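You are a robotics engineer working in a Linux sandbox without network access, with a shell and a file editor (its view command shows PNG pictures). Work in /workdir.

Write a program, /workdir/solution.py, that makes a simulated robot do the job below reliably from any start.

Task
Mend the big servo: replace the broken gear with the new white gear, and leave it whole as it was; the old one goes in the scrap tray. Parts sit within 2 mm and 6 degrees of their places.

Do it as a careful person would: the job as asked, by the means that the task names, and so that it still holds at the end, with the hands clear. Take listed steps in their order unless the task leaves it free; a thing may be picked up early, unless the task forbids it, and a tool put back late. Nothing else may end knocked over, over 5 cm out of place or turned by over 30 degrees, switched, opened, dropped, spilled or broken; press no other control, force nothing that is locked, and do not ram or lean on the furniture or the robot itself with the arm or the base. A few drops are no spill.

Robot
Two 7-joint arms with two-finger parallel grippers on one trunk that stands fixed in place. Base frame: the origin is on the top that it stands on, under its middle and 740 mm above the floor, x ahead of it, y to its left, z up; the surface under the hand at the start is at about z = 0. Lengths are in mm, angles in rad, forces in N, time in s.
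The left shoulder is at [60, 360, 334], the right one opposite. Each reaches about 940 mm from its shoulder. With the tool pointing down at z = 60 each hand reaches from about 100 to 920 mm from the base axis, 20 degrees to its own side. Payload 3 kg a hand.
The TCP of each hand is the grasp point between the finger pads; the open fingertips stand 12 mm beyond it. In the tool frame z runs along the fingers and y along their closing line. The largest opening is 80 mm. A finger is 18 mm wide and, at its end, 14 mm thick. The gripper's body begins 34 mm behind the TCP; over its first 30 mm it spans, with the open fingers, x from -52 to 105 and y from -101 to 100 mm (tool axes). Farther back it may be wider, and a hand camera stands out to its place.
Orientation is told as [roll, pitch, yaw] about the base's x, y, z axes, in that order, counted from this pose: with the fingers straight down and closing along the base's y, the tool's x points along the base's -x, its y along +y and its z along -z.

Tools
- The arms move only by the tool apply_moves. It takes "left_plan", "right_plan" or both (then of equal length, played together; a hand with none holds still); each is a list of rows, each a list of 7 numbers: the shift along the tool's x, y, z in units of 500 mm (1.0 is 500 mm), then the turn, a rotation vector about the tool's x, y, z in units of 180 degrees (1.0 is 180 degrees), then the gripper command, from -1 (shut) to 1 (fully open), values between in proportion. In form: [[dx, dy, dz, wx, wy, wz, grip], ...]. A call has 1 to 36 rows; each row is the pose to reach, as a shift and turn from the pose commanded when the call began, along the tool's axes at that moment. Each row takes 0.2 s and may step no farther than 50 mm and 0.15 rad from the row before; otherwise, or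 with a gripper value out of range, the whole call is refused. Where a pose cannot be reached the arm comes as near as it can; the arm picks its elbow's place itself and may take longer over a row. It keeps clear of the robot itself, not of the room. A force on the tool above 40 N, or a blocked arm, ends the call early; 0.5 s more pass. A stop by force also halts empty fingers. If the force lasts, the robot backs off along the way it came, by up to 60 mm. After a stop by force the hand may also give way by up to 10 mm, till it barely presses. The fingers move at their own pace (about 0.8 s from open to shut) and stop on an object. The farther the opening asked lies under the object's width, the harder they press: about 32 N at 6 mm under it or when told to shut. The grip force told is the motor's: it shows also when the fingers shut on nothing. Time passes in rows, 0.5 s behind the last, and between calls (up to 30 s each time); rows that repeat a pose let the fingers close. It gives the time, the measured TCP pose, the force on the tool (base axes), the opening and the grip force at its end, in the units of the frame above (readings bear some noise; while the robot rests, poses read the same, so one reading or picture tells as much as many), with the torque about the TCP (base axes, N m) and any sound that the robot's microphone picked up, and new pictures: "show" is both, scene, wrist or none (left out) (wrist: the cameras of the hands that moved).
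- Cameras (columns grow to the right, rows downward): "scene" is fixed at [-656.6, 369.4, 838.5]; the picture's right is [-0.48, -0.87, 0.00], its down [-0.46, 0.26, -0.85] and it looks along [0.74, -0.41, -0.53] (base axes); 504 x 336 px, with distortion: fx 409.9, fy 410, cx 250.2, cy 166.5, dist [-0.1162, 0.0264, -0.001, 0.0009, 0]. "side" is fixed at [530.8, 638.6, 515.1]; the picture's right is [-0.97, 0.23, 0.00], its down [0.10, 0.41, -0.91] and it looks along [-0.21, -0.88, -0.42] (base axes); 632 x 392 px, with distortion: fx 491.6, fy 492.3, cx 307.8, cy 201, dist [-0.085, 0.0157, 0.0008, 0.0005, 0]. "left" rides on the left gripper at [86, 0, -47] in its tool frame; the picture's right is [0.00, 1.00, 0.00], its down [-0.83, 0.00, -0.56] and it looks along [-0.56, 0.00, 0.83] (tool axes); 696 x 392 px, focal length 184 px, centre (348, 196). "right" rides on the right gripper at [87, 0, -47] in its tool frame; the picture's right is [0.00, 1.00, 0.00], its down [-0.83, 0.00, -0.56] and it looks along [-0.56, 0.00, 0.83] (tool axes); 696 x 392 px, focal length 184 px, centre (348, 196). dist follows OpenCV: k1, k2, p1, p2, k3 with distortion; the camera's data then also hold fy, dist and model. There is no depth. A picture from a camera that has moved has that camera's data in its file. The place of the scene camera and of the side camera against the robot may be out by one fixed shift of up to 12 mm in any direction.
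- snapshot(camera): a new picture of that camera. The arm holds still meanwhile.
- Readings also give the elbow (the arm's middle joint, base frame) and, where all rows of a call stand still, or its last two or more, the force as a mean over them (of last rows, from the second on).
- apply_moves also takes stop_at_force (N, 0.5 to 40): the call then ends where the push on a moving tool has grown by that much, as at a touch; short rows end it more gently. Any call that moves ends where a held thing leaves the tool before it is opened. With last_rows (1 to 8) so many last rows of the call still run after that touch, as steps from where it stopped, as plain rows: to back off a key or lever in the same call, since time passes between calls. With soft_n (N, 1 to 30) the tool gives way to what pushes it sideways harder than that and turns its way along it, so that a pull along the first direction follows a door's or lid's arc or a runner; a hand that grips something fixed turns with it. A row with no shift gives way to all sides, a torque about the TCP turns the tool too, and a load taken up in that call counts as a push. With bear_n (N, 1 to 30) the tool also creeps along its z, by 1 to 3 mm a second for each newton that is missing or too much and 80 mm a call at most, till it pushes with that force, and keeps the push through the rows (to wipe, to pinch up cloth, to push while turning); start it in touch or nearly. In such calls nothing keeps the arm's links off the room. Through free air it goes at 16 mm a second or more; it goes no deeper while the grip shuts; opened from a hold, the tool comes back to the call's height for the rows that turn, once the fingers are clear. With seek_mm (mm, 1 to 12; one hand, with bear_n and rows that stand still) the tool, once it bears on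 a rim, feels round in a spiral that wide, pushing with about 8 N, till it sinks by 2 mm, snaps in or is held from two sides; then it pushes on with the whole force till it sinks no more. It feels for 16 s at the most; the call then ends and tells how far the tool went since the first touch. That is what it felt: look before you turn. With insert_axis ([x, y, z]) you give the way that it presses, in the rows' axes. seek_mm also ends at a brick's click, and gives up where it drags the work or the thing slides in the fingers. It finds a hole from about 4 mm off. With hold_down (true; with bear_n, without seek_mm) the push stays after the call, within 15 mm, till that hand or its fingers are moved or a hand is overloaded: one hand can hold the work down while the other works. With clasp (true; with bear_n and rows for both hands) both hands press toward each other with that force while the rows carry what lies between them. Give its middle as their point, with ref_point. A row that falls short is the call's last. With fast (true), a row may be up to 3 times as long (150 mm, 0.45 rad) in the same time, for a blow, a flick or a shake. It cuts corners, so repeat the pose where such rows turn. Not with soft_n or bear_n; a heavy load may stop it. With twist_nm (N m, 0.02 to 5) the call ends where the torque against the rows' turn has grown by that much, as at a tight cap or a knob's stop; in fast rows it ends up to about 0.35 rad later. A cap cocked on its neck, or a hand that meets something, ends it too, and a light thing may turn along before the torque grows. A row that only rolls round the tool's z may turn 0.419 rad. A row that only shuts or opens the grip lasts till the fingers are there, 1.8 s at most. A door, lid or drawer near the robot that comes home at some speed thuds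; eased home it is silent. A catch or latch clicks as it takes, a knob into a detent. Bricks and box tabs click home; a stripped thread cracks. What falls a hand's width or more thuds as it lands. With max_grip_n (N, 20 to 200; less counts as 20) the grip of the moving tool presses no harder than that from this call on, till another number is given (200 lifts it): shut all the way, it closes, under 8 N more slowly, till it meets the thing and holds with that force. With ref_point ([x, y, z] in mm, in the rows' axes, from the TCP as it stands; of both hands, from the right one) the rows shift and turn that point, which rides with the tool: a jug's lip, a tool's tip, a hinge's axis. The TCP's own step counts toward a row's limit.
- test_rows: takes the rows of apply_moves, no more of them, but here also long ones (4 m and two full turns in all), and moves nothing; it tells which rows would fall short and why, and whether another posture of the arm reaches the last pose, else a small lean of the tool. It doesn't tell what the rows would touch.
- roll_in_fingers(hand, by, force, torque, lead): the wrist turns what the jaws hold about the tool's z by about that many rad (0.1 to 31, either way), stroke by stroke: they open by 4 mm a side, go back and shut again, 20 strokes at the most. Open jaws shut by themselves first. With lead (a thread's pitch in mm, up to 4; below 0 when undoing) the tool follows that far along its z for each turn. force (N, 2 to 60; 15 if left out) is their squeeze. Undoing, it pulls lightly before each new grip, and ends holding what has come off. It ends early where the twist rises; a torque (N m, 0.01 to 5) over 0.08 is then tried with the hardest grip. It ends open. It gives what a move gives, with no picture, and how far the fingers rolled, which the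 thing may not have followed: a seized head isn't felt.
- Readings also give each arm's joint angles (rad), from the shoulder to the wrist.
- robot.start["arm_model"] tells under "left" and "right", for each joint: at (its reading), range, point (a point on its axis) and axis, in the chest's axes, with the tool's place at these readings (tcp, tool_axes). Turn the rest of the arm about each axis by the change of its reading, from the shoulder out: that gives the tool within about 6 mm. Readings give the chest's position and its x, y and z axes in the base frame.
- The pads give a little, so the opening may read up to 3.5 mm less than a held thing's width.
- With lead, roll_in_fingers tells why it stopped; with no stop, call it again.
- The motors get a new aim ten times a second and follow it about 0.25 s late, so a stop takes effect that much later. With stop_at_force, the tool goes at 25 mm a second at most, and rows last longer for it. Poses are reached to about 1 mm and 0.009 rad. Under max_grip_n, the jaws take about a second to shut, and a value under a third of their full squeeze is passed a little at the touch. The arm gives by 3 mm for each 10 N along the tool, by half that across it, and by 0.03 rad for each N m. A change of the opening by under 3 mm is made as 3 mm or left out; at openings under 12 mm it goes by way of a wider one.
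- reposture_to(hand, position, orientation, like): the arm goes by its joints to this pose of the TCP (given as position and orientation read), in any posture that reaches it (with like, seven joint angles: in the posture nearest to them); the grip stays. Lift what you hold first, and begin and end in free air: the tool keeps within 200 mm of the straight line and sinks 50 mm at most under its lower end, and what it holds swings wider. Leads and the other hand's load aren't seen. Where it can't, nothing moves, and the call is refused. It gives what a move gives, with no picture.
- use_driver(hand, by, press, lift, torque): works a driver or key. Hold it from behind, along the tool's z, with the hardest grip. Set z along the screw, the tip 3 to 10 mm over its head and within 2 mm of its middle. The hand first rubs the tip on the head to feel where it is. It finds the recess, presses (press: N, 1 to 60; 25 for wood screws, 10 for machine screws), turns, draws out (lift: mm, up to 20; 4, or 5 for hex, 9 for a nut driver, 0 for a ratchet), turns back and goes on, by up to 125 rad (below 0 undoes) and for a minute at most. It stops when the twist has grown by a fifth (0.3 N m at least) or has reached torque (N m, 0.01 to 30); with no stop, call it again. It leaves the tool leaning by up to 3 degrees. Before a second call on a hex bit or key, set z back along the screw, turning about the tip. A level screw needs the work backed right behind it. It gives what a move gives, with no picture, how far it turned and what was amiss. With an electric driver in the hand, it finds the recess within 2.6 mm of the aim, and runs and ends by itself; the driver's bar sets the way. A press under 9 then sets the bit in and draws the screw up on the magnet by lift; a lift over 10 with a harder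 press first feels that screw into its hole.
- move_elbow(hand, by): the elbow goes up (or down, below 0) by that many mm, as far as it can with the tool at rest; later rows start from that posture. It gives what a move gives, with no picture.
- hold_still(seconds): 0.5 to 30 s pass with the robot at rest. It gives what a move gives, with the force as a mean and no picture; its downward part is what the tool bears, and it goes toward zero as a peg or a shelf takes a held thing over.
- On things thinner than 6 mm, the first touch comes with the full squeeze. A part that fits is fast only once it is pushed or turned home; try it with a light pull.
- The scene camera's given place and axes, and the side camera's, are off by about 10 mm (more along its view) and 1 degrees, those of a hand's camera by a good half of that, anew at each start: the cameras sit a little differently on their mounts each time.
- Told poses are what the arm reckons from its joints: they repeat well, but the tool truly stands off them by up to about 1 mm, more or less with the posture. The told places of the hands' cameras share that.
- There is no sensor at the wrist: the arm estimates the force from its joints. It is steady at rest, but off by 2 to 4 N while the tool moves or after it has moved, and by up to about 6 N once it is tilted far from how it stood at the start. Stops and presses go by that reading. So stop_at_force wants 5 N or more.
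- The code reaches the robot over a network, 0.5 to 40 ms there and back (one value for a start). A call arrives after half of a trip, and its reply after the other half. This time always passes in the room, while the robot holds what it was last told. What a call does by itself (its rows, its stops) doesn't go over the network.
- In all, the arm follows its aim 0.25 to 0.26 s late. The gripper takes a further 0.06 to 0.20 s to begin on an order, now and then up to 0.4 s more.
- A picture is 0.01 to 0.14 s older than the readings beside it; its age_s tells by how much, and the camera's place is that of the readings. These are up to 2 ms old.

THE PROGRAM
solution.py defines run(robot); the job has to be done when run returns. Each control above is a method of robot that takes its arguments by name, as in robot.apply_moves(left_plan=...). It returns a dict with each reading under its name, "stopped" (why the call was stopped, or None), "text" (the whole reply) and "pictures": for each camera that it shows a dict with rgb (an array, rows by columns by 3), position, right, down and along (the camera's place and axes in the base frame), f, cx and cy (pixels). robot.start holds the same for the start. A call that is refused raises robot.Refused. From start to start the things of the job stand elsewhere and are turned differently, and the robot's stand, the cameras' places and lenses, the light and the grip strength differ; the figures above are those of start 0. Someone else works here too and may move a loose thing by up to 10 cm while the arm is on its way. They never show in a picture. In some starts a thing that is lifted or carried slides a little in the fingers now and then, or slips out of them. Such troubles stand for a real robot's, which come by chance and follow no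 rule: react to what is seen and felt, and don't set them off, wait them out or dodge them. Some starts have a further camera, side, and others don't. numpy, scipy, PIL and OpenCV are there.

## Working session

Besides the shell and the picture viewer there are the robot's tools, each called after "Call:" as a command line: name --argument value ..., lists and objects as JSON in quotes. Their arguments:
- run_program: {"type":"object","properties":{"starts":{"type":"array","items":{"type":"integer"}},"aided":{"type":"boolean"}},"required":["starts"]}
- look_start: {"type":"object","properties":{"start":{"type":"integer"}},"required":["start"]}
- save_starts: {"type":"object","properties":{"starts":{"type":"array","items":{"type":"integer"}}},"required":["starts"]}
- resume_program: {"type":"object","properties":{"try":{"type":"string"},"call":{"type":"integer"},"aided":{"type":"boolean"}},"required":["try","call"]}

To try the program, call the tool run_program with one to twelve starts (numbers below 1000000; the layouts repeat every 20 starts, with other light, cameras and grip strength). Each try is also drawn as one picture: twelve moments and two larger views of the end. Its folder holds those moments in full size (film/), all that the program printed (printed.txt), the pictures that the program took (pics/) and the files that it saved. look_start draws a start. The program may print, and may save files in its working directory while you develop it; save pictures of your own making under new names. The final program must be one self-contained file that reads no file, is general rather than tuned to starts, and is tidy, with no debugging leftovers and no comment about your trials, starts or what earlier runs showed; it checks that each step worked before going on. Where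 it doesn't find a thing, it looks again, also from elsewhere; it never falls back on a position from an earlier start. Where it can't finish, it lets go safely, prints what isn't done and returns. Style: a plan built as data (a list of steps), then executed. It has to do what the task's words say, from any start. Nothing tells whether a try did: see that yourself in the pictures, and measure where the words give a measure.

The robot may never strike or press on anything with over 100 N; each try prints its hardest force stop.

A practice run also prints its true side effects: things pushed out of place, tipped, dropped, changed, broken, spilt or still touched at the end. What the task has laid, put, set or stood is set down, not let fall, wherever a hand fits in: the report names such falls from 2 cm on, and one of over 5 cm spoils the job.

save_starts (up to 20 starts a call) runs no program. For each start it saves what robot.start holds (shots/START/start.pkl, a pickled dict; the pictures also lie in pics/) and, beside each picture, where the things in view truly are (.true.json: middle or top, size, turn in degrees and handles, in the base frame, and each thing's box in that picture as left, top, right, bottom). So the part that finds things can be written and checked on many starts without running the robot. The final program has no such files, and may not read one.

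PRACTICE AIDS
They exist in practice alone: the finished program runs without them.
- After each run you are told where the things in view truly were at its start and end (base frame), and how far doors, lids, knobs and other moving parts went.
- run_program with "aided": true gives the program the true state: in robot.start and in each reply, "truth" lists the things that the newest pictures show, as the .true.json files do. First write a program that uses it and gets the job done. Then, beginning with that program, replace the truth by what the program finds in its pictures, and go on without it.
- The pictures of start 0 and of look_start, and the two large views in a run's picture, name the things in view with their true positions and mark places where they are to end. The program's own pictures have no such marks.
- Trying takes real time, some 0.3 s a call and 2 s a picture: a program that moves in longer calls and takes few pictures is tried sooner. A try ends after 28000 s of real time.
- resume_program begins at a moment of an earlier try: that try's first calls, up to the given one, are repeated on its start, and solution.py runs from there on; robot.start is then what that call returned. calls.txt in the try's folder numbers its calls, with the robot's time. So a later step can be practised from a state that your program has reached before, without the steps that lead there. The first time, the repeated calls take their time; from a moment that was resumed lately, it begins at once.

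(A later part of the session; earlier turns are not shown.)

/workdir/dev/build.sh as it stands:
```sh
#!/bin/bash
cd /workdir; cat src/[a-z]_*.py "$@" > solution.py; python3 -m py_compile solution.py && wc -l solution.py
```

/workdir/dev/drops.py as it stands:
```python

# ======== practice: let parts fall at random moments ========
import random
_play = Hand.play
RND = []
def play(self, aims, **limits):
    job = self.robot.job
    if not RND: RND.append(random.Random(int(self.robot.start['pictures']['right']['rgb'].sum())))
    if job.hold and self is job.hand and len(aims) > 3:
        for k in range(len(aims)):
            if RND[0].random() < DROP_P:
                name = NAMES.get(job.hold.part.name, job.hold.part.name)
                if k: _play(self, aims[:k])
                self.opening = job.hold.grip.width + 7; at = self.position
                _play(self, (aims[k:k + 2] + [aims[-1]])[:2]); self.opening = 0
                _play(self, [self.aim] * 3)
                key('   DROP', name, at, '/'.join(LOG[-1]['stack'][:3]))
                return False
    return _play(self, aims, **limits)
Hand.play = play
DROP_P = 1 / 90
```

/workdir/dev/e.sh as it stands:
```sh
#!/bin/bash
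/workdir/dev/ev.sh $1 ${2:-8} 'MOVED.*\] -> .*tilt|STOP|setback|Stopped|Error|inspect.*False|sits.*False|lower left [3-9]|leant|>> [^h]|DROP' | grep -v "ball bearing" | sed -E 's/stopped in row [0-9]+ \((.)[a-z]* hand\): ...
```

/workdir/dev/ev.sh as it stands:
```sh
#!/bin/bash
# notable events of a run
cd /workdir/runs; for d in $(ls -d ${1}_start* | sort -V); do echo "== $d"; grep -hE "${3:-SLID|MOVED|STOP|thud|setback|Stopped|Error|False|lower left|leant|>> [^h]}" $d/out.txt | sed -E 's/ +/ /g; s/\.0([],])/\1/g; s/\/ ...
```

Call:
run_program --starts '[183,185,186,194]' --aided true

```text
start 183: the program ran to its end; ended at 608 s after 625 calls; force stops 0; side effects: none; picture: runs/041_start183/film.png
truly, at the start (base frame, mm): white gear middle [258.0, 193.0, 11.0], turned -97.0 degrees; gear cover middle [253.0, 50.0, 63.0], turned -90.0 degrees; servo disc middle [253.0, 33.0, 84.0], turned -90.0 degrees; scrap tray top [229.0, -176.0, 4.0], turned -102.0 degrees; servo leaflet middle [535.0, 104.0, 133.0], turned -81.0 degrees; number six rib middle [487.0, 483.0, 18.0], turned -180.0 degrees; number three rib middle [454.0, 476.0, 18.0], turned 180.0 degrees; scrap tray middle [229.0, -176.0, 10.0], turned -102.0 degrees; number eight rib middle [421.0, 487.0, 18.0], turned -180.0 degrees; number one rib middle [388.0, 471.0, 18.0], turned 180.0 degrees
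truly, at the end (base frame, mm): white gear middle [253.0, 33.0, 58.0], turned -44.0 degrees; gear cover middle [253.0, 50.0, 63.0], turned -90.0 degrees; servo disc middle [253.0, 33.0, 84.0], turned -90.0 degrees; broken gear middle [229.0, -176.0, 9.0], turned 169.0 degrees; scrap tray top [229.0, -176.0, 4.0], turned -102.0 degrees
calls 487 cpu 24 setbacks 0 | [487] The servo is mended.

start 185: the program ran to its end; ended at 610 s after 618 calls; force stops 0; side effects: none; picture: runs/041_start185/film.png
truly, at the start (base frame, mm): white gear middle [228.0, 162.0, 11.0], turned -97.0 degrees; gear cover middle [253.0, 0.0, 63.0], turned -90.0 degrees; servo disc middle [253.0, -17.0, 84.0], turned -90.0 degrees; scrap tray top [173.0, -209.0, 4.0], turned -80.0 degrees; servo leaflet middle [531.0, -56.0, 133.0], turned -104.0 degrees; scrap tray middle [173.0, -209.0, 10.0], turned -80.0 degrees
truly, at the end (base frame, mm): white gear middle [253.0, -17.0, 58.0], turned -97.0 degrees; gear cover middle [253.0, 0.0, 63.0], turned -90.0 degrees; servo disc middle [253.0, -17.0, 84.0], turned -90.0 degrees; broken gear middle [180.0, -207.0, 9.0], turned -170.0 degrees; scrap tray top [173.0, -209.0, 4.0], turned -80.0 degrees; number six rib middle [487.0, 433.0, 18.0], turned -180.0 degrees
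calls 478 cpu 23 setbacks 0 | [478] The servo is mended.

start 186: the program ran to its end; ended at 586 s after 596 calls; force stops 0; side effects: none; picture: runs/041_start186/film.png
truly, at the start (base frame, mm): white gear middle [257.0, 199.0, 11.0], turned -99.0 degrees; gear cover middle [253.0, 50.0, 63.0], turned -90.0 degrees; servo disc middle [253.0, 33.0, 84.0], turned -90.0 degrees; scrap tray top [273.0, -93.0, 4.0], turned -106.0 degrees; servo leaflet middle [518.0, -78.0, 133.0], turned -71.0 degrees; scrap tray middle [273.0, -93.0, 10.0], turned -106.0 degrees; number three rib middle [454.0, 476.0, 18.0], turned 180.0 degrees; number six rib middle [487.0, 483.0, 18.0], turned -180.0 degrees; number eight rib middle [421.0, 487.0, 18.0], turned -180.0 degrees; number one rib middle [388.0, 471.0, 18.0], turned 180.0 degrees; number five rib middle [355.0, 480.0, 18.0], turned -180.0 degrees
truly, at the end (base frame, mm): white gear middle [253.0, 33.0, 58.0], turned -32.0 degrees; gear cover middle [253.0, 50.0, 63.0], turned -90.0 degrees; servo disc middle [253.0, 33.0, 84.0], turned -90.0 degrees; broken gear middle [274.0, -93.0, 9.0], turned -19.0 degrees; scrap tray top [273.0, -93.0, 4.0], turned -106.0 degrees
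calls 471 cpu 20 setbacks 0 | [471] The servo is mended.

start 194: the program ran to its end; ended at 633 s after 628 calls; force stops 0; side effects: none; picture: runs/041_start194/film.png
truly, at the start (base frame, mm): white gear middle [267.0, 232.0, 11.0], turned -102.0 degrees; gear cover middle [253.0, 50.0, 63.0], turned -90.0 degrees; servo disc middle [253.0, 33.0, 84.0], turned -90.0 degrees; scrap tray top [256.0, -114.0, 4.0], turned -64.0 degrees; number six rib middle [487.0, 483.0, 18.0], turned -180.0 degrees; number three rib middle [454.0, 476.0, 18.0], turned 180.0 degrees; servo leaflet middle [509.0, 36.0, 133.0], turned -96.0 degrees; number eight rib middle [421.0, 487.0, 18.0], turned -180.0 degrees; number one rib middle [388.0, 471.0, 18.0], turned 180.0 degrees; number five rib middle [355.0, 480.0, 18.0], turned -180.0 degrees; number nine rib middle [322.0, 489.0, 18.0], turned -180.0 degrees; number two rib middle [289.0, 474.0, 18.0], turned -180.0 degrees; number seven rib middle [256.0, 485.0, 18.0], turned -180.0 degrees
truly, at the end (base frame, mm): white gear middle [253.0, 33.0, 58.0], turned -41.0 degrees; gear cover middle [253.0, 50.0, 63.0], turned -90.0 degrees; servo disc middle [253.0, 33.0, 84.0], turned -90.0 degrees; broken gear middle [257.0, -115.0, 9.0], turned -155.0 degrees; scrap tray top [256.0, -114.0, 4.0], turned -64.0 degrees
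calls 490 cpu 23 setbacks 0 | [490] The servo is mended.
```

```bash
cd /workdir && dev/e.sh 041; dev/build.sh dev/hooks.py dev/drops.py
```

```text
== 041_start183
[164] MOVED servo disc [340, -100, 5] -> [318, -54, 5] tilt 0 tcp [360.1, -132.7, 58.7] take_off/locate/locate/inspect/look_down
[219] >> Search white gear 770 True
[269] >> Search brass gear 770 True
[320] >> Search output gear 770 True
[366] >> Search cover 770 True
[434] >> Search disc 770 True
== 041_start185
[207] >> Search white gear 770 True
[257] >> Search brass gear 770 True
[314] >> Search output gear 770 True
[360] >> Search cover 770 True
[397] MOVED brass gear [253, 2, 63] -> [253, 2, 63] tilt 5 tcp [251.6, 0.5, 85.4] put_on/feel_on/lower
[398] MOVED brass gear [253, 2, 63] -> [253, 2, 63] tilt 0 tcp [252.4, 0.3, 82.8] put_on/feel_on/lower
[427] >> Search disc 770 True
== 041_start186
[64] lower left 3.3 [ 360.2 -159.7 18.3] [ 0.2 -0.1 1.4]
[212] >> Search white gear 770 True
[259] >> Search brass gear 770 True
[306] >> Search output gear 770 True
[349] >> Search cover 770 True
[419] >> Search disc 770 True
== 041_start194
[219] >> Search white gear 770 True
[266] >> Search brass gear 770 True
[325] >> Search output gear 770 True
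[372] >> Search cover 770 True
[438] >> Search disc 770 True
1450 solution.py
```

Call:
run_program --starts '[220,221,222,223,224,225,226,227,228,233,235,236]' --aided true

```text
start 220: the program ran to its end; ended at 551 s after 561 calls; force stops 1, the hardest at 40 N; side effects: none; picture: runs/042_start220/film.png
truly, at the start (base frame, mm): white gear middle [265.0, 83.0, 11.0], turned -77.0 degrees; gear cover middle [253.0, -50.0, 63.0], turned -90.0 degrees; servo disc middle [253.0, -67.0, 84.0], turned -90.0 degrees; scrap tray top [108.0, -111.0, 4.0], turned 113.0 degrees; servo leaflet middle [563.0, -43.0, 133.0], turned -73.0 degrees
truly, at the end (base frame, mm): white gear middle [253.0, -67.0, 58.0], turned -25.0 degrees; gear cover middle [253.0, -50.0, 63.0], turned -90.0 degrees; servo disc middle [253.0, -67.0, 84.0], turned -90.0 degrees; broken gear middle [109.0, -111.0, 9.0], turned 159.0 degrees; scrap tray top [108.0, -111.0, 4.0], turned 113.0 degrees; number six rib middle [487.0, 383.0, 18.0], turned -180.0 degrees; number three rib middle [454.0, 376.0, 18.0], turned -180.0 degrees
calls 447 cpu 10 setbacks 0 | [447] The servo is mended.

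start 221: the program ran to its end; ended at 970 s after 937 calls; force stops 0; side effects: none; picture: runs/042_start221/film.png
truly, at the start (base frame, mm): white gear middle [263.0, 184.0, 11.0], turned -80.0 degrees; gear cover middle [253.0, 50.0, 63.0], turned -90.0 degrees; servo disc middle [253.0, 33.0, 84.0], turned -90.0 degrees; scrap tray top [257.0, -77.0, 4.0], turned 177.0 degrees; servo leaflet middle [539.0, 26.0, 133.0], turned -98.0 degrees; number three rib middle [454.0, 476.0, 18.0], turned -180.0 degrees; number six rib middle [487.0, 483.0, 18.0], turned -180.0 degrees; number eight rib middle [421.0, 487.0, 18.0], turned -180.0 degrees; number one rib middle [388.0, 472.0, 18.0], turned -180.0 degrees; number five rib middle [355.0, 481.0, 18.0], turned -180.0 degrees; number nine rib middle [322.0, 490.0, 18.0], turned -180.0 degrees; number two rib middle [289.0, 474.0, 18.0], turned -180.0 degrees; number seven rib middle [256.0, 485.0, 18.0], turned -180.0 degrees
truly, at the end (base frame, mm): white gear middle [253.0, 33.0, 58.0], turned -28.0 degrees; gear cover middle [253.0, 50.0, 63.0], turned -90.0 degrees; servo disc middle [253.0, 33.0, 84.0], turned -90.0 degrees; broken gear middle [257.0, -77.0, 9.0], turned -94.0 degrees; scrap tray top [257.0, -77.0, 4.0], turned 177.0 degrees
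calls 713 cpu 33 setbacks 4 | [713] The servo is mended.

start 222: the program ran to its end; ended at 3423 s after 3022 calls; force stops 5, the hardest at 40 N; side effects: none; picture: runs/042_start222/film.png
truly, at the start (base frame, mm): white gear middle [196.0, 133.0, 16.0], turned -105.0 degrees; gear cover middle [203.0, 0.0, 63.0], turned -90.0 degrees; servo disc middle [203.0, -17.0, 84.0], turned -90.0 degrees; scrap tray top [296.0, 29.0, 4.0], turned -60.0 degrees; servo leaflet middle [520.0, -20.0, 133.0], turned -75.0 degrees; number six rib middle [437.0, 433.0, 18.0], turned -180.0 degrees; number three rib middle [404.0, 426.0, 18.0], turned 180.0 degrees; number eight rib middle [371.0, 437.0, 18.0], turned -180.0 degrees; number one rib middle [338.0, 421.0, 18.0], turned 180.0 degrees; number five rib middle [305.0, 430.0, 18.0], turned -180.0 degrees; number nine rib middle [272.0, 439.0, 18.0], turned -180.0 degrees
truly, at the end (base frame, mm): black gear middle [203.0, 2.0, 53.0], turned -90.0 degrees; white gear middle [196.0, 133.0, 16.0], turned -105.0 degrees; brass gear middle [203.0, 2.0, 63.0], turned -90.0 degrees; output gear middle [253.0, -42.0, 8.0], turned -94.0 degrees; gear cover middle [360.0, -199.0, 15.0], turned -90.0 degrees; servo disc middle [340.0, -99.0, 5.0], turned -90.0 degrees; broken gear middle [203.0, -17.0, 58.0], turned -90.0 degrees; scrap tray top [296.0, 29.0, 4.0], turned -60.0 degrees
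calls 1764 cpu 275 setbacks 6 | 0] Stopped: too many setbacks. Not done: take the output gear off; take the brass gear off; put the broken gear in the tray; put the white gear on; put the brass gear back; put the output gear back; put the cover back; put the disc back; see that the broken gear is still in the tray; clear the hands

start 223: the program ran to its end; ended at 643 s after 680 calls; force stops 0; side effects: none; picture: runs/042_start223/film.png
truly, at the start (base frame, mm): white gear middle [258.0, 193.0, 11.0], turned -97.0 degrees; gear cover middle [253.0, 50.0, 63.0], turned -90.0 degrees; servo disc middle [253.0, 33.0, 84.0], turned -90.0 degrees; scrap tray top [229.0, -176.0, 4.0], turned -102.0 degrees; servo leaflet middle [535.0, 104.0, 133.0], turned -81.0 degrees; number six rib middle [487.0, 483.0, 18.0], turned -180.0 degrees; number three rib middle [454.0, 476.0, 18.0], turned 180.0 degrees; number eight rib middle [421.0, 487.0, 18.0], turned -180.0 degrees; number one rib middle [388.0, 471.0, 18.0], turned 180.0 degrees; number five rib middle [355.0, 480.0, 18.0], turned -180.0 degrees
truly, at the end (base frame, mm): white gear middle [253.0, 33.0, 58.0], turned -154.0 degrees; gear cover middle [253.0, 50.0, 63.0], turned -90.0 degrees; servo disc middle [253.0, 33.0, 84.0], turned -90.0 degrees; broken gear middle [230.0, -177.0, 9.0], turned 167.0 degrees; scrap tray top [229.0, -176.0, 4.0], turned -102.0 degrees
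calls 537 cpu 14 setbacks 3 | [537] The servo is mended.

start 224: the program ran to its end; ended at 731 s after 799 calls; force stops 0; side effects: none; picture: runs/042_start224/film.png
truly, at the start (base frame, mm): white gear middle [265.0, 225.0, 11.0], turned -60.0 degrees; gear cover middle [253.0, 50.0, 63.0], turned -90.0 degrees; servo disc middle [253.0, 33.0, 84.0], turned -90.0 degrees; scrap tray top [313.0, -121.0, 4.0], turned -91.0 degrees; servo leaflet middle [544.0, 106.0, 133.0], turned -105.0 degrees; number six rib middle [487.0, 483.0, 18.0], turned -180.0 degrees; number three rib middle [454.0, 476.0, 18.0], turned 180.0 degrees; number eight rib middle [421.0, 487.0, 18.0], turned -180.0 degrees; number one rib middle [388.0, 471.0, 18.0], turned 180.0 degrees; scrap tray middle [313.0, -121.0, 10.0], turned -91.0 degrees; number five rib middle [355.0, 480.0, 18.0], turned -180.0 degrees; number nine rib middle [322.0, 489.0, 18.0], turned -180.0 degrees; number two rib middle [289.0, 474.0, 18.0], turned -180.0 degrees; number seven rib middle [256.0, 485.0, 18.0], turned -180.0 degrees
truly, at the end (base frame, mm): white gear middle [253.0, 33.0, 58.0], turned -14.0 degrees; gear cover middle [248.0, 45.0, 71.0], turned -86.0 degrees; servo disc middle [440.0, -240.0, 5.0], turned -90.0 degrees; broken gear middle [314.0, -121.0, 9.0], turned 178.0 degrees; scrap tray top [313.0, -121.0, 4.0], turned -91.0 degrees; servo leaflet middle [544.0, 106.0, 133.0], turned -105.0 degrees
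calls 621 cpu 15 setbacks 10 | [614] Stopped: too many setbacks. Not done: put the cover back; put the disc back; see that the broken gear is still in the tray; clear the hands

start 225: the program ran to its end; ended at 4486 s after 4001 calls; force stops 0; side effects: none; picture: runs/042_start225/film.png
truly, at the start (base frame, mm): white gear middle [228.0, 162.0, 11.0], turned -97.0 degrees; gear cover middle [253.0, 0.0, 63.0], turned -90.0 degrees; servo disc middle [253.0, -17.0, 84.0], turned -90.0 degrees; scrap tray top [173.0, -209.0, 4.0], turned -80.0 degrees; servo leaflet middle [531.0, -56.0, 133.0], turned -104.0 degrees; number six rib middle [487.0, 433.0, 18.0], turned -180.0 degrees; number three rib middle [454.0, 426.0, 18.0], turned 180.0 degrees; number eight rib middle [421.0, 437.0, 18.0], turned -180.0 degrees; number one rib middle [388.0, 421.0, 18.0], turned 180.0 degrees
truly, at the end (base frame, mm): white gear middle [253.0, -17.0, 58.0], turned -98.0 degrees; output gear middle [352.0, 45.0, 8.0], turned 112.0 degrees; ball bearing middle [353.0, 46.0, 9.0], turned 124.0 degrees; gear cover middle [299.0, -140.0, 15.0], turned -90.0 degrees; servo disc middle [159.0, 120.0, 5.0], turned -90.0 degrees; scrap tray top [173.0, -209.0, 4.0], turned -80.0 degrees; number six rib middle [487.0, 433.0, 18.0], turned -180.0 degrees
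calls 2296 cpu 352 setbacks 9 | [2294]    >> right hand out of reach, approached as far as the arm can: row 1 (row 1: the arm would meet the other arm; short by 8.0 mm and 0.0 rad)

start 226: the program ran to its end; ended at 2371 s after 2682 calls; force stops 0; side effects: none; picture: runs/042_start226/film.png
truly, at the start (base frame, mm): white gear middle [257.0, 199.0, 11.0], turned -99.0 degrees; gear cover middle [253.0, 50.0, 63.0], turned -90.0 degrees; servo disc middle [253.0, 33.0, 84.0], turned -90.0 degrees; scrap tray top [273.0, -93.0, 4.0], turned -106.0 degrees; servo leaflet middle [518.0, -78.0, 133.0], turned -71.0 degrees; number six rib middle [487.0, 483.0, 18.0], turned -180.0 degrees; number three rib middle [454.0, 476.0, 18.0], turned 180.0 degrees; number eight rib middle [421.0, 487.0, 18.0], turned -180.0 degrees; number one rib middle [388.0, 471.0, 18.0], turned 180.0 degrees; number five rib middle [355.0, 480.0, 18.0], turned -180.0 degrees; number nine rib middle [322.0, 489.0, 18.0], turned -180.0 degrees
truly, at the end (base frame, mm): black gear middle [253.0, 52.0, 53.0], turned -90.0 degrees; white gear middle [257.0, 199.0, 11.0], turned -99.0 degrees; brass gear middle [253.0, 52.0, 63.0], turned -90.0 degrees; output gear middle [253.0, 33.0, 74.0], turned -90.0 degrees; ball bearing middle [253.0, 33.0, 70.0], turned -90.0 degrees; gear cover middle [78.0, -10.0, 16.0], turned -88.0 degrees; servo disc middle [360.0, -160.0, 5.0], turned -147.0 degrees; scrap tray top [273.0, -93.0, 4.0], turned -106.0 degrees
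calls 1427 cpu 251 setbacks 6 | [1424]       test 17 (row 1: the arm would meet the other arm

start 227: the program ran to its end; ended at 695 s after 718 calls; force stops 0; side effects: none; picture: runs/042_start227/film.png
truly, at the start (base frame, mm): white gear middle [232.0, 224.0, 15.0], turned -97.0 degrees; gear cover middle [253.0, 50.0, 63.0], turned -90.0 degrees; servo disc middle [253.0, 33.0, 84.0], turned -90.0 degrees; scrap tray top [289.0, -88.0, 4.0], turned 107.0 degrees; servo leaflet middle [527.0, -9.0, 133.0], turned -87.0 degrees; number six rib middle [487.0, 483.0, 18.0], turned -180.0 degrees; number three rib middle [454.0, 476.0, 18.0], turned 180.0 degrees; scrap tray middle [289.0, -88.0, 10.0], turned 107.0 degrees; number eight rib middle [421.0, 487.0, 18.0], turned -180.0 degrees; number one rib middle [388.0, 471.0, 18.0], turned 180.0 degrees; number five rib middle [355.0, 480.0, 18.0], turned -180.0 degrees
truly, at the end (base frame, mm): white gear middle [253.0, 33.0, 58.0], turned -117.0 degrees; gear cover middle [253.0, 50.0, 63.0], turned -90.0 degrees; servo disc middle [253.0, 33.0, 84.0], turned -92.0 degrees; broken gear middle [281.0, -91.0, 9.0], turned -24.0 degrees; scrap tray top [289.0, -88.0, 4.0], turned 107.0 degrees
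calls 569 cpu 14 setbacks 2 | [569] The servo is mended.

start 228: the program ran to its end; ended at 654 s after 711 calls; force stops 0; side effects: none; picture: runs/042_start228/film.png
truly, at the start (base frame, mm): white gear middle [217.0, 238.0, 15.0], turned -92.0 degrees; gear cover middle [253.0, 50.0, 63.0], turned -90.0 degrees; servo disc middle [253.0, 33.0, 84.0], turned -90.0 degrees; scrap tray top [268.0, -113.0, 4.0], turned -163.0 degrees; servo leaflet middle [556.0, -49.0, 133.0], turned -87.0 degrees; number six rib middle [487.0, 483.0, 18.0], turned -180.0 degrees; number three rib middle [454.0, 476.0, 18.0], turned 180.0 degrees; number eight rib middle [421.0, 487.0, 18.0], turned -180.0 degrees; number one rib middle [388.0, 471.0, 18.0], turned 180.0 degrees; number five rib middle [355.0, 480.0, 18.0], turned -180.0 degrees; number nine rib middle [322.0, 489.0, 18.0], turned -180.0 degrees; number two rib middle [289.0, 474.0, 18.0], turned -180.0 degrees
truly, at the end (base frame, mm): white gear middle [253.0, 33.0, 58.0], turned -93.0 degrees; gear cover middle [253.0, 50.0, 63.0], turned -90.0 degrees; servo disc middle [253.0, 33.0, 84.0], turned -91.0 degrees; broken gear middle [268.0, -112.0, 9.0], turned -73.0 degrees; scrap tray top [268.0, -113.0, 4.0], turned -163.0 degrees
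calls 560 cpu 13 setbacks 3 | [560] The servo is mended.

start 233: the program ran to its end; ended at 705 s after 695 calls; force stops 0; side effects: none; picture: runs/042_start233/film.png
truly, at the start (base frame, mm): white gear middle [233.0, 222.0, 15.0], turned -77.0 degrees; gear cover middle [253.0, 50.0, 63.0], turned -90.0 degrees; servo disc middle [253.0, 33.0, 84.0], turned -90.0 degrees; scrap tray top [188.0, -119.0, 4.0], turned -80.0 degrees; servo leaflet middle [534.0, 105.0, 133.0], turned -105.0 degrees; number six rib middle [487.0, 483.0, 18.0], turned -180.0 degrees; number three rib middle [454.0, 476.0, 18.0], turned -180.0 degrees; number eight rib middle [421.0, 487.0, 18.0], turned -180.0 degrees; number one rib middle [388.0, 472.0, 18.0], turned -180.0 degrees; number five rib middle [355.0, 481.0, 18.0], turned -180.0 degrees; number nine rib middle [322.0, 490.0, 18.0], turned -180.0 degrees
truly, at the end (base frame, mm): gear cover middle [253.0, 50.0, 63.0], turned -90.0 degrees; servo disc middle [253.0, 33.0, 84.0], turned -90.0 degrees; broken gear middle [188.0, -119.0, 9.0], turned -170.0 degrees; scrap tray top [188.0, -119.0, 4.0], turned -80.0 degrees
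calls 547 cpu 14 setbacks 3 | [547] The servo is mended.

start 235: the program ran to its end; ended at 640 s after 650 calls; force stops 0; side effects: none; picture: runs/042_start235/film.png
truly, at the start (base frame, mm): white gear middle [243.0, 225.0, 15.0], turned -57.0 degrees; gear cover middle [253.0, 50.0, 63.0], turned -90.0 degrees; servo disc middle [253.0, 33.0, 84.0], turned -90.0 degrees; scrap tray top [241.0, -187.0, 4.0], turned -91.0 degrees; servo leaflet middle [517.0, -39.0, 133.0], turned -101.0 degrees; number three rib middle [454.0, 476.0, 18.0], turned -180.0 degrees; number six rib middle [487.0, 483.0, 18.0], turned -180.0 degrees; scrap tray middle [241.0, -187.0, 10.0], turned -91.0 degrees; number one rib middle [388.0, 472.0, 18.0], turned -180.0 degrees; number eight rib middle [421.0, 487.0, 18.0], turned -180.0 degrees; number five rib middle [355.0, 481.0, 18.0], turned -180.0 degrees; number nine rib middle [322.0, 490.0, 18.0], turned -180.0 degrees; number two rib middle [289.0, 474.0, 18.0], turned -180.0 degrees; number seven rib middle [256.0, 485.0, 18.0], turned -180.0 degrees
truly, at the end (base frame, mm): white gear middle [253.0, 33.0, 58.0], turned 140.0 degrees; gear cover middle [253.0, 50.0, 63.0], turned -90.0 degrees; servo disc middle [253.0, 33.0, 84.0], turned -91.0 degrees; broken gear middle [225.0, -211.0, 9.0], turned -177.0 degrees; scrap tray top [241.0, -187.0, 4.0], turned -91.0 degrees
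calls 516 cpu 14 setbacks 1 | [516] The servo is mended.

start 236: the program ran to its end; ended at 4655 s after 4506 calls; force stops 3, the hardest at 59 N; side effects: none; picture: runs/042_start236/film.png
truly, at the start (base frame, mm): white gear middle [273.0, 236.0, 16.0], turned -88.0 degrees; gear cover middle [253.0, 50.0, 63.0], turned -90.0 degrees; servo disc middle [253.0, 33.0, 84.0], turned -90.0 degrees; scrap tray top [275.0, -108.0, 4.0], turned 162.0 degrees; number six rib middle [487.0, 483.0, 18.0], turned -180.0 degrees; number three rib middle [454.0, 476.0, 18.0], turned -180.0 degrees; number eight rib middle [421.0, 487.0, 18.0], turned -180.0 degrees; number one rib middle [388.0, 472.0, 18.0], turned -180.0 degrees; servo leaflet middle [477.0, 6.0, 133.0], turned -98.0 degrees; number five rib middle [355.0, 481.0, 18.0], turned -180.0 degrees; number nine rib middle [322.0, 490.0, 18.0], turned -180.0 degrees; number two rib middle [289.0, 474.0, 18.0], turned -180.0 degrees; number seven rib middle [256.0, 485.0, 18.0], turned -180.0 degrees
truly, at the end (base frame, mm): black gear middle [253.0, 52.0, 53.0], turned -90.0 degrees; white gear middle [160.0, 199.0, 5.0], turned 84.0 degrees; brass gear middle [120.0, -81.0, 5.0], turned -141.0 degrees; output gear middle [180.0, -40.0, 12.0], turned -118.0 degrees; gear cover middle [347.0, -512.0, 15.0], turned -38.0 degrees; servo disc middle [143.0, 139.0, 5.0], turned -61.0 degrees; broken gear middle [274.0, -108.0, 9.0], turned -167.0 degrees; scrap tray top [275.0, -108.0, 4.0], turned 162.0 degrees; servo leaflet middle [460.0, -293.0, 133.0], turned -104.0 degrees
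calls 2609 cpu 534 setbacks 11 | [2609]    MOVED servo leaflet [456.0, -293.0, 133.0] -> [460.0, -293.0, 133.0] tilt 0 tcp [539.3, -359.7, 454.3] _run_module_as_main/_run_code/run/run/rest/go/travel/play/play
```

```bash
cd /workdir; ls; wc -l src/*; ls runs | tail -20
```

```text
__pycache__
dev
old
pics
runs
shots
solution.py
src
start0
v
   83 src/a_head.py
  268 src/b_hand.py
  248 src/c_vision.py
  176 src/d_things.py
  554 src/e_job.py
 1329 total
040_start197
040_start198
040_start199
040_start312
041_start183
041_start185
041_start186
041_start194
042_start220
042_start221
042_start222
042_start223
042_start224
042_start225
042_start226
042_start227
042_start228
042_start233
042_start235
042_start236
```

```bash
cd /workdir; cat src/a_head.py src/b_hand.py
```

```text
"""Mend the big servo: swap its broken gear for the new white one.

The right hand and its camera do the job; the left hand helps where the right one does not reach.
Lengths are in mm, angles in rad, forces in N. A pose is (x, y, z, tilt about x, tilt about y, yaw)
of a thing's underside; an aim is (position, axes) of a hand's tool.
"""
import contextlib
import itertools
import math
from dataclasses import dataclass

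import cv2
import numpy as np
from scipy.optimize import least_squares
from scipy.spatial.transform import Rotation

X, Y, Z, TILT_X, TILT_Y, YAW = range(6)
UP = np.array([0.0, 0.0, 1.0])


class Trouble(Exception):
    """A step cannot be finished."""


class Setback(Trouble):
    """A step went wrong, but may be tried again."""


# ---------------------------------------------------------------- geometry

def turn(x=0.0, y=0.0, z=0.0):
    return Rotation.from_rotvec([x, y, z]).as_matrix()


def wrap(angle):
    return (angle + math.pi) % (2 * math.pi) - math.pi


def level_pose(x, y, z=0.0, yaw=0.0):
    return np.array([x, y, z, 0.0, 0.0, yaw])


def axes_of(pose):
    return turn(pose[TILT_X], pose[TILT_Y]) @ turn(z=pose[YAW])


def placed(points, pose):
    return points @ axes_of(pose).T + pose[:3]


def within(points, pose, size):
    """Which points lie over a rectangle."""
    return (np.abs((points - pose[:3]) @ axes_of(pose))[..., :2] < np.array(size) / 2).all(-1)


def rings(radius, *heights, count=48):
    angle = np.linspace(0, 2 * math.pi, count, endpoint=False)
    return np.vstack([np.c_[radius * np.cos(angle), radius * np.sin(angle), np.full(count, z)] for z in heights])


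def lattice(xs, ys, *zs):
    return np.stack(np.meshgrid(xs, ys, zs, indexing="ij"), -1).reshape(-1, 3).astype(float)


def slab(length, width, height, pitch=6.0):
    return lattice(*(np.linspace(-side / 2, side / 2, math.ceil(side / pitch) + 1) for side in (length, width)), height)


def frame(length, width, height):
    points = slab(length, width, height, 4.0)
    return points[(np.abs(points[:, 0]) > length / 2 - 1) | (np.abs(points[:, 1]) > width / 2 - 1)]


def rounded(length, width, radius, height):
    x, y = length / 2 - radius, width / 2 - radius
    return np.vstack([rings(radius, 0, count=16) + corner for corner in lattice((-x, x), (-y, y), height)])


def grid_round(point, reach, pitch):
    span = np.arange(-reach, reach + pitch / 2, pitch)
    return lattice(span, span, 0).reshape(len(span), len(span), 3) + point


# ---------------------------------------------------------------- the hands

TOOL_DOWN = np.diag([-1.0, 1.0, -1.0])
FINGERTIP = 12.0                            # beyond the tool's point
CAMERA = np.array([87.0, 0.0, -47.0])       # in the tool's axes
GRIP_FORCE = 40
WRIST_HEIGHT = 207.0                        # behind the tool's point
NEAREST, FARTHEST = 270.0, 770.0            # of the wrist from the shoulder
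SIDE_ROOM, FRONT_ROOM = 145.0, 605.0        # how far an arm may stand out beside and ahead of its shoulder
REST = np.array([480.0, 0.0, 120.0])        # of the tool from the shoulder
MEETING = np.array([305.0, 0.0, 220.0])     # where one hand passes a part to the other
BALL = 55.0                                 # radius of the balls that stand for the elbow and the wrist
ROOM = 10.0                                 # kept round a hand on its way


def pointing(yaw, lean=0.0):
    """Tool axes that close across the given yaw; a lean above 0 lifts the camera's side."""
    return turn(z=yaw) @ turn(y=lean) @ TOOL_DOWN


def yaw_of(axes):
    return math.atan2(-axes[0, 1], axes[1, 1])


def raised(aim, by):
    return aim[0] + by * UP, aim[1]


def backed(aim, by):
    return aim[0] - by * aim[1][:, Z], aim[1]


def top_of(aims):
    return max(position[Z] for position, _ in aims)


class Arm:
    """The joints and links of one arm, after the robot's own model of them."""

    def __init__(self, model, chest):
        self.zero, self.limits = np.array(model["at"]), np.array(model["range"])
        self.points, self.hinges = np.array(model["point"]) + chest, np.array(model["axis"])
        self.tool = np.array(model["tcp"]) + chest, np.array(model["tool_axes"]).T

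    def skeleton(self, joints):
        """A point on the axis of each joint, these axes, and the tool's aim."""
        place, axes, points, hinges = np.zeros(3), np.eye(3), [], []
        spins = Rotation.from_rotvec(self.hinges * (joints - self.zero)[:, None]).as_matrix()
        for spin, point, hinge in zip(spins, self.points, self.hinges):
            points.append(place + axes @ point)
            hinges.append(axes @ hinge)
            place, axes = place + axes @ (point - spin @ point), axes @ spin
        return np.array(points), np.array(hinges), (place + axes @ self.tool[0], axes @ self.tool[1])

    def follow(self, joints, aims, swivel=True):
        """The joint angles at each aim, each time with the least change; the upper arm may be kept from swivelling."""
        for position, axes in aims:
            for _ in range(6):
                points, hinges, tool = self.skeleton(joints)
                miss = np.r_[(position - tool[0]) / 1000, Rotation.from_matrix(axes @ tool[1].T).as_rotvec()]
                if np.linalg.norm(miss) < 0.002:
                    break
                rates = np.c_[np.cross(hinges, tool[0] - points) / 1000, hinges].T * [1, 1, swivel, 1, 1, 1, 1]
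                joints = joints + rates.T @ np.linalg.solve(rates @ rates.T + 1e-3 * np.eye(6), miss)
            yield joints

    def to_upright(self, joints, aim):
        """The postures, a short step apart, that bring the elbow into the arm's plane while the tool stays."""
        count = round(abs(joints[2]) / 0.25 + 0.3)
        step = joints[2] / max(count, 1) * np.array([1, 0, -1, 0, 0, 0, 0])
        postures = [joints]
        for _ in range(count):
            postures += self.follow(postures[-1] + step, [aim], swivel=False)
        return postures

    def at_ease(self, joints, points=()):
        """Whether a posture is nearly upright, off the joints' stops, not about to flip the wrist over, and clear of
        the walls and of some points."""
        (shoulder, _, _, elbow, _, wrist, _), hinges, _ = self.skeleton(joints)
        balls = np.array([elbow + 57 * hinges[3], elbow - 57 * hinges[3], (elbow + 2 * wrist) / 3,
                          wrist, wrist - 60 * hinges[5]])
        return abs(joints[2]) < 0.7 and ((joints[:, None] - self.limits) * [1, -1] > 0.02).all() \
            and (abs(joints[4]) < 1.4 or joints[5] > 0.4) \
            and ((balls - shoulder)[:, :2] * [1, np.sign(shoulder[Y])] + BALL < [FRONT_ROOM, SIDE_ROOM]).all() \
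            and np.linalg.norm(balls[:, None] - np.reshape(points, (-1, 3)), axis=-1).min(initial=1000) > BALL + ROOM


class Hand:
    """One arm with its gripper and its camera."""

    def __init__(self, robot, side):
        self.robot, self.side, self.reply = robot, side, robot.start
        self.outward = 1 if side == "left" else -1
        self.arm = Arm(robot.start["arm_model"][side], robot.start["chest position"])
        self.shoulder = self.arm.points[0, :2]
        self.resting = self.arm.points[0] + REST, pointing(0)
        self.hanging = MEETING, pointing(-self.outward)
        self.facing = MEETING, turn(x=-self.outward * math.pi / 2) @ pointing(-math.pi / 4)     # jaws crosswise
        self.opening = min(80.0, self.width)
        self.aim = self.position, self.axes
        self.mount = np.zeros(6)    # shift and turn of the camera from its told place
        self.heard = ""

    @property
    def position(self):
        return np.array(self.reply[self.side + "_position"], float)

    @property
    def axes(self):
        return Rotation.from_euler("xyz", self.reply[self.side + "_orientation"]).as_matrix() @ TOOL_DOWN

    @property
    def joints(self):
        return np.array(self.reply[self.side + "_joint angles"], float)

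    @property
    def force(self):
        return np.array(self.reply[self.side + "_contact_force"], float)

    @property
    def width(self):
        return self.reply[self.side + "_gripper_width"]

    def polar(self, position, axes):
        """Radius and bearing from the shoulder, height, and the wrist's turn from the middle of its range."""
        x, y = position[:2] - self.shoulder
        bearing = math.atan2(y, x)
        return np.array([math.hypot(x, y), bearing, position[2],
                         wrap(yaw_of(axes) - bearing + self.outward * math.pi / 4)])

    def across(self, pose):
        """The yaw at which the hand closes across a thing with its wrist most at ease."""
        return min(pose[YAW] + np.array([0, math.pi]), key=lambda yaw: abs(self.polar(pose[:3], pointing(yaw))[3]))

    def leeway(self, point):
        """How far a point lies inside the area that the wrist can work over."""
        x, y = point[:2] - self.shoulder
        radius = math.hypot(x, y)
        return min(radius - NEAREST, FARTHEST - radius, FRONT_ROOM - 90 - x, SIDE_ROOM - 110 - self.outward * y)

    def comfortable(self, aim):
        """A quick judgement of whether the arm can work at an aim."""
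        wrist = backed(aim, WRIST_HEIGHT)[0]
        return self.leeway(wrist) > 0 and abs(self.polar(wrist, aim[1])[3]) < 2.75

    def drawn_in(self, aim):
        """The aim at the same bearing that takes least room: near the shoulder, with the narrow side outward."""
        bearing = self.polar(*aim)[1]
        inner = self.shoulder + (NEAREST + 40) * np.array([math.cos(bearing), math.sin(bearing)])
        return np.r_[inner, aim[0][Z]], turn(z=wrap(2 * (bearing - yaw_of(aim[1]))) / 2) @ aim[1]

    def path(self, start, goal, step):
        """Aims on the way to the goal: round the shoulder, and never past the wrist's stop."""
        first = self.polar(*start)
        change = self.polar(*goal) - first
        spin = change[1] + change[3]
        tip = Rotation.from_matrix(turn(z=-spin) @ goal[1] @ start[1].T).as_rotvec()
        length = math.hypot(change[0], change[2], change[1] * (first[0] + max(change[0], 0)))
        count = max(1, math.ceil(length / step), math.ceil((abs(spin) + np.linalg.norm(tip)) / 0.13))
        aims = []
        for share in np.arange(1, count + 1) / count:
            radius, bearing, z, _ = first + share * change
            position = np.r_[self.shoulder + radius * np.array([math.cos(bearing), math.sin(bearing)]), z]
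            aims.append((position, turn(z=share * spin) @ turn(*share * tip) @ start[1]))
        return aims

    def rows(self, aims):
        position, axes = self.aim
        rows, last = [], np.zeros(3)
        for place, facing in aims:
            spin = Rotation.from_matrix(axes.T @ facing).as_rotvec()
            if np.linalg.norm(spin - last) > math.pi:    # past half a turn
                spin *= 1 - 2 * math.pi / np.linalg.norm(spin)
            rows.append(np.r_[(place - position) @ axes / 500, spin / math.pi, self.opening / 40 - 1].tolist())
            last = spin
        return {self.side + "_plan": rows}

    def reaches(self, aims, points):
        """Whether the arm can pass through some aims, clear of some points and of the robot itself."""
        aims = aims[::-1][::max(2, math.ceil(len(aims) / 34))][::-1]
        postures = self.arm.follow(self.arm.to_upright(self.joints, self.aim)[-1], [self.aim, *aims], swivel=False)
        eases = [self.arm.at_ease(joints, points) for joints in postures]
        try:
            return eases[-1] and eases == sorted(eases) \
                and "every row is in reach" in self.robot.test_rows(**self.rows(aims))["text"]
        except self.robot.Refused:
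            return False

    def play(self, aims, **limits):
        self.reply = self.robot.apply_moves(**self.rows(aims), **limits)
        self.heard += self.reply["text"]
        arrived = not self.reply["stopped"] and "out of reach" not in self.reply["text"] \
            and np.linalg.norm(aims[-1][0] - self.position) < 14
        self.aim = aims[-1] if arrived else (self.position, self.axes)
        return arrived

    def easy_stretch(self, aims):
        """How many of the aims the arm passes before its elbow has drifted too far."""
        return len(list(itertools.takewhile(self.arm.at_ease, self.arm.follow(self.joints, aims))))

    def raise_elbow(self):
        position, axes = self.aim
        orientation = Rotation.from_matrix(axes @ TOOL_DOWN).as_euler("xyz")
        with contextlib.suppress(self.robot.Refused):
            for joints in self.arm.to_upright(self.joints, self.aim)[1:]:
                self.reply = self.robot.reposture_to(hand=self.side, position=position.tolist(),
                                                     orientation=orientation.tolist(), like=joints.tolist())

    def travel(self, aims):
        """Pass through some aims. False if the arm was stopped or fell short."""
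        while aims:
            if not self.easy_stretch(aims[:1]):
                self.raise_elbow()
            count = max(1, self.easy_stretch(aims[:16]))
            if not self.play(aims[:count]):
                return False
            aims = aims[count:]
        return True

    def tip_to(self, goal):
        """Go straight to an aim at which the tool is tipped quite differently."""
        position, axes = self.aim
        spin = Rotation.from_matrix(goal[1] @ axes.T).as_rotvec()
        return self.travel([(position + share * (goal[0] - position), turn(*share * spin) @ axes)
                            for share in np.arange(1, 31) / 30])

    def move(self, goal, step, **limits):
        aims = self.path(self.aim, goal, step)
        return all(self.play(aims[first:first + 22], **limits) for first in range(0, len(aims), 22))

    def rise(self, by, step=12.0):
        return self.move(raised(self.aim, by), step)

    def settle(self, goal):
        """Go to an aim close by in free air, and make up for what the joints stick."""
        arrived = self.move((self.aim[0] + goal[0] - self.position, goal[1] @ self.axes.T @ self.aim[1]), 3.0)
        for _ in range(4):
            miss = goal[0] - self.position
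            if not arrived or (np.abs(miss[:2]).max() < 0.2 and abs(miss[2]) < 0.4):
                break
            arrived = self.move((self.aim[0] + 0.8 * miss, self.aim[1]), 3.0)
        return arrived

    def lower(self, z):
        """Let the tool down in short steps until it is at z or something bears it; gives the height left."""
        sag, lag = self.position[Z] - self.aim[0][Z], 0.0
        while self.aim[0][Z] + sag > z + 0.1 or lag > 1.4:
            moved = self.rise(-1.0 if lag > 1 else max(-2.1, z - sag - self.aim[0][Z]), step=0.71)
            height = self.position[Z]
            lag = height - self.aim[0][Z] - sag
            if not moved or lag > 2.4:
                self.rise(lag)
                return height - z
        return 0.0

    def relax(self):
        """Stop pushing on what is held."""
        self.move((self.position, self.axes), 3.0)

    def set_jaws(self, opening):
        if opening != self.opening:
            self.opening = opening
            self.play([self.aim] * 3, max_grip_n=GRIP_FORCE)

    def look(self):
        return View(self.robot.snapshot(camera=self.side)["pictures"][self.side], self)
```

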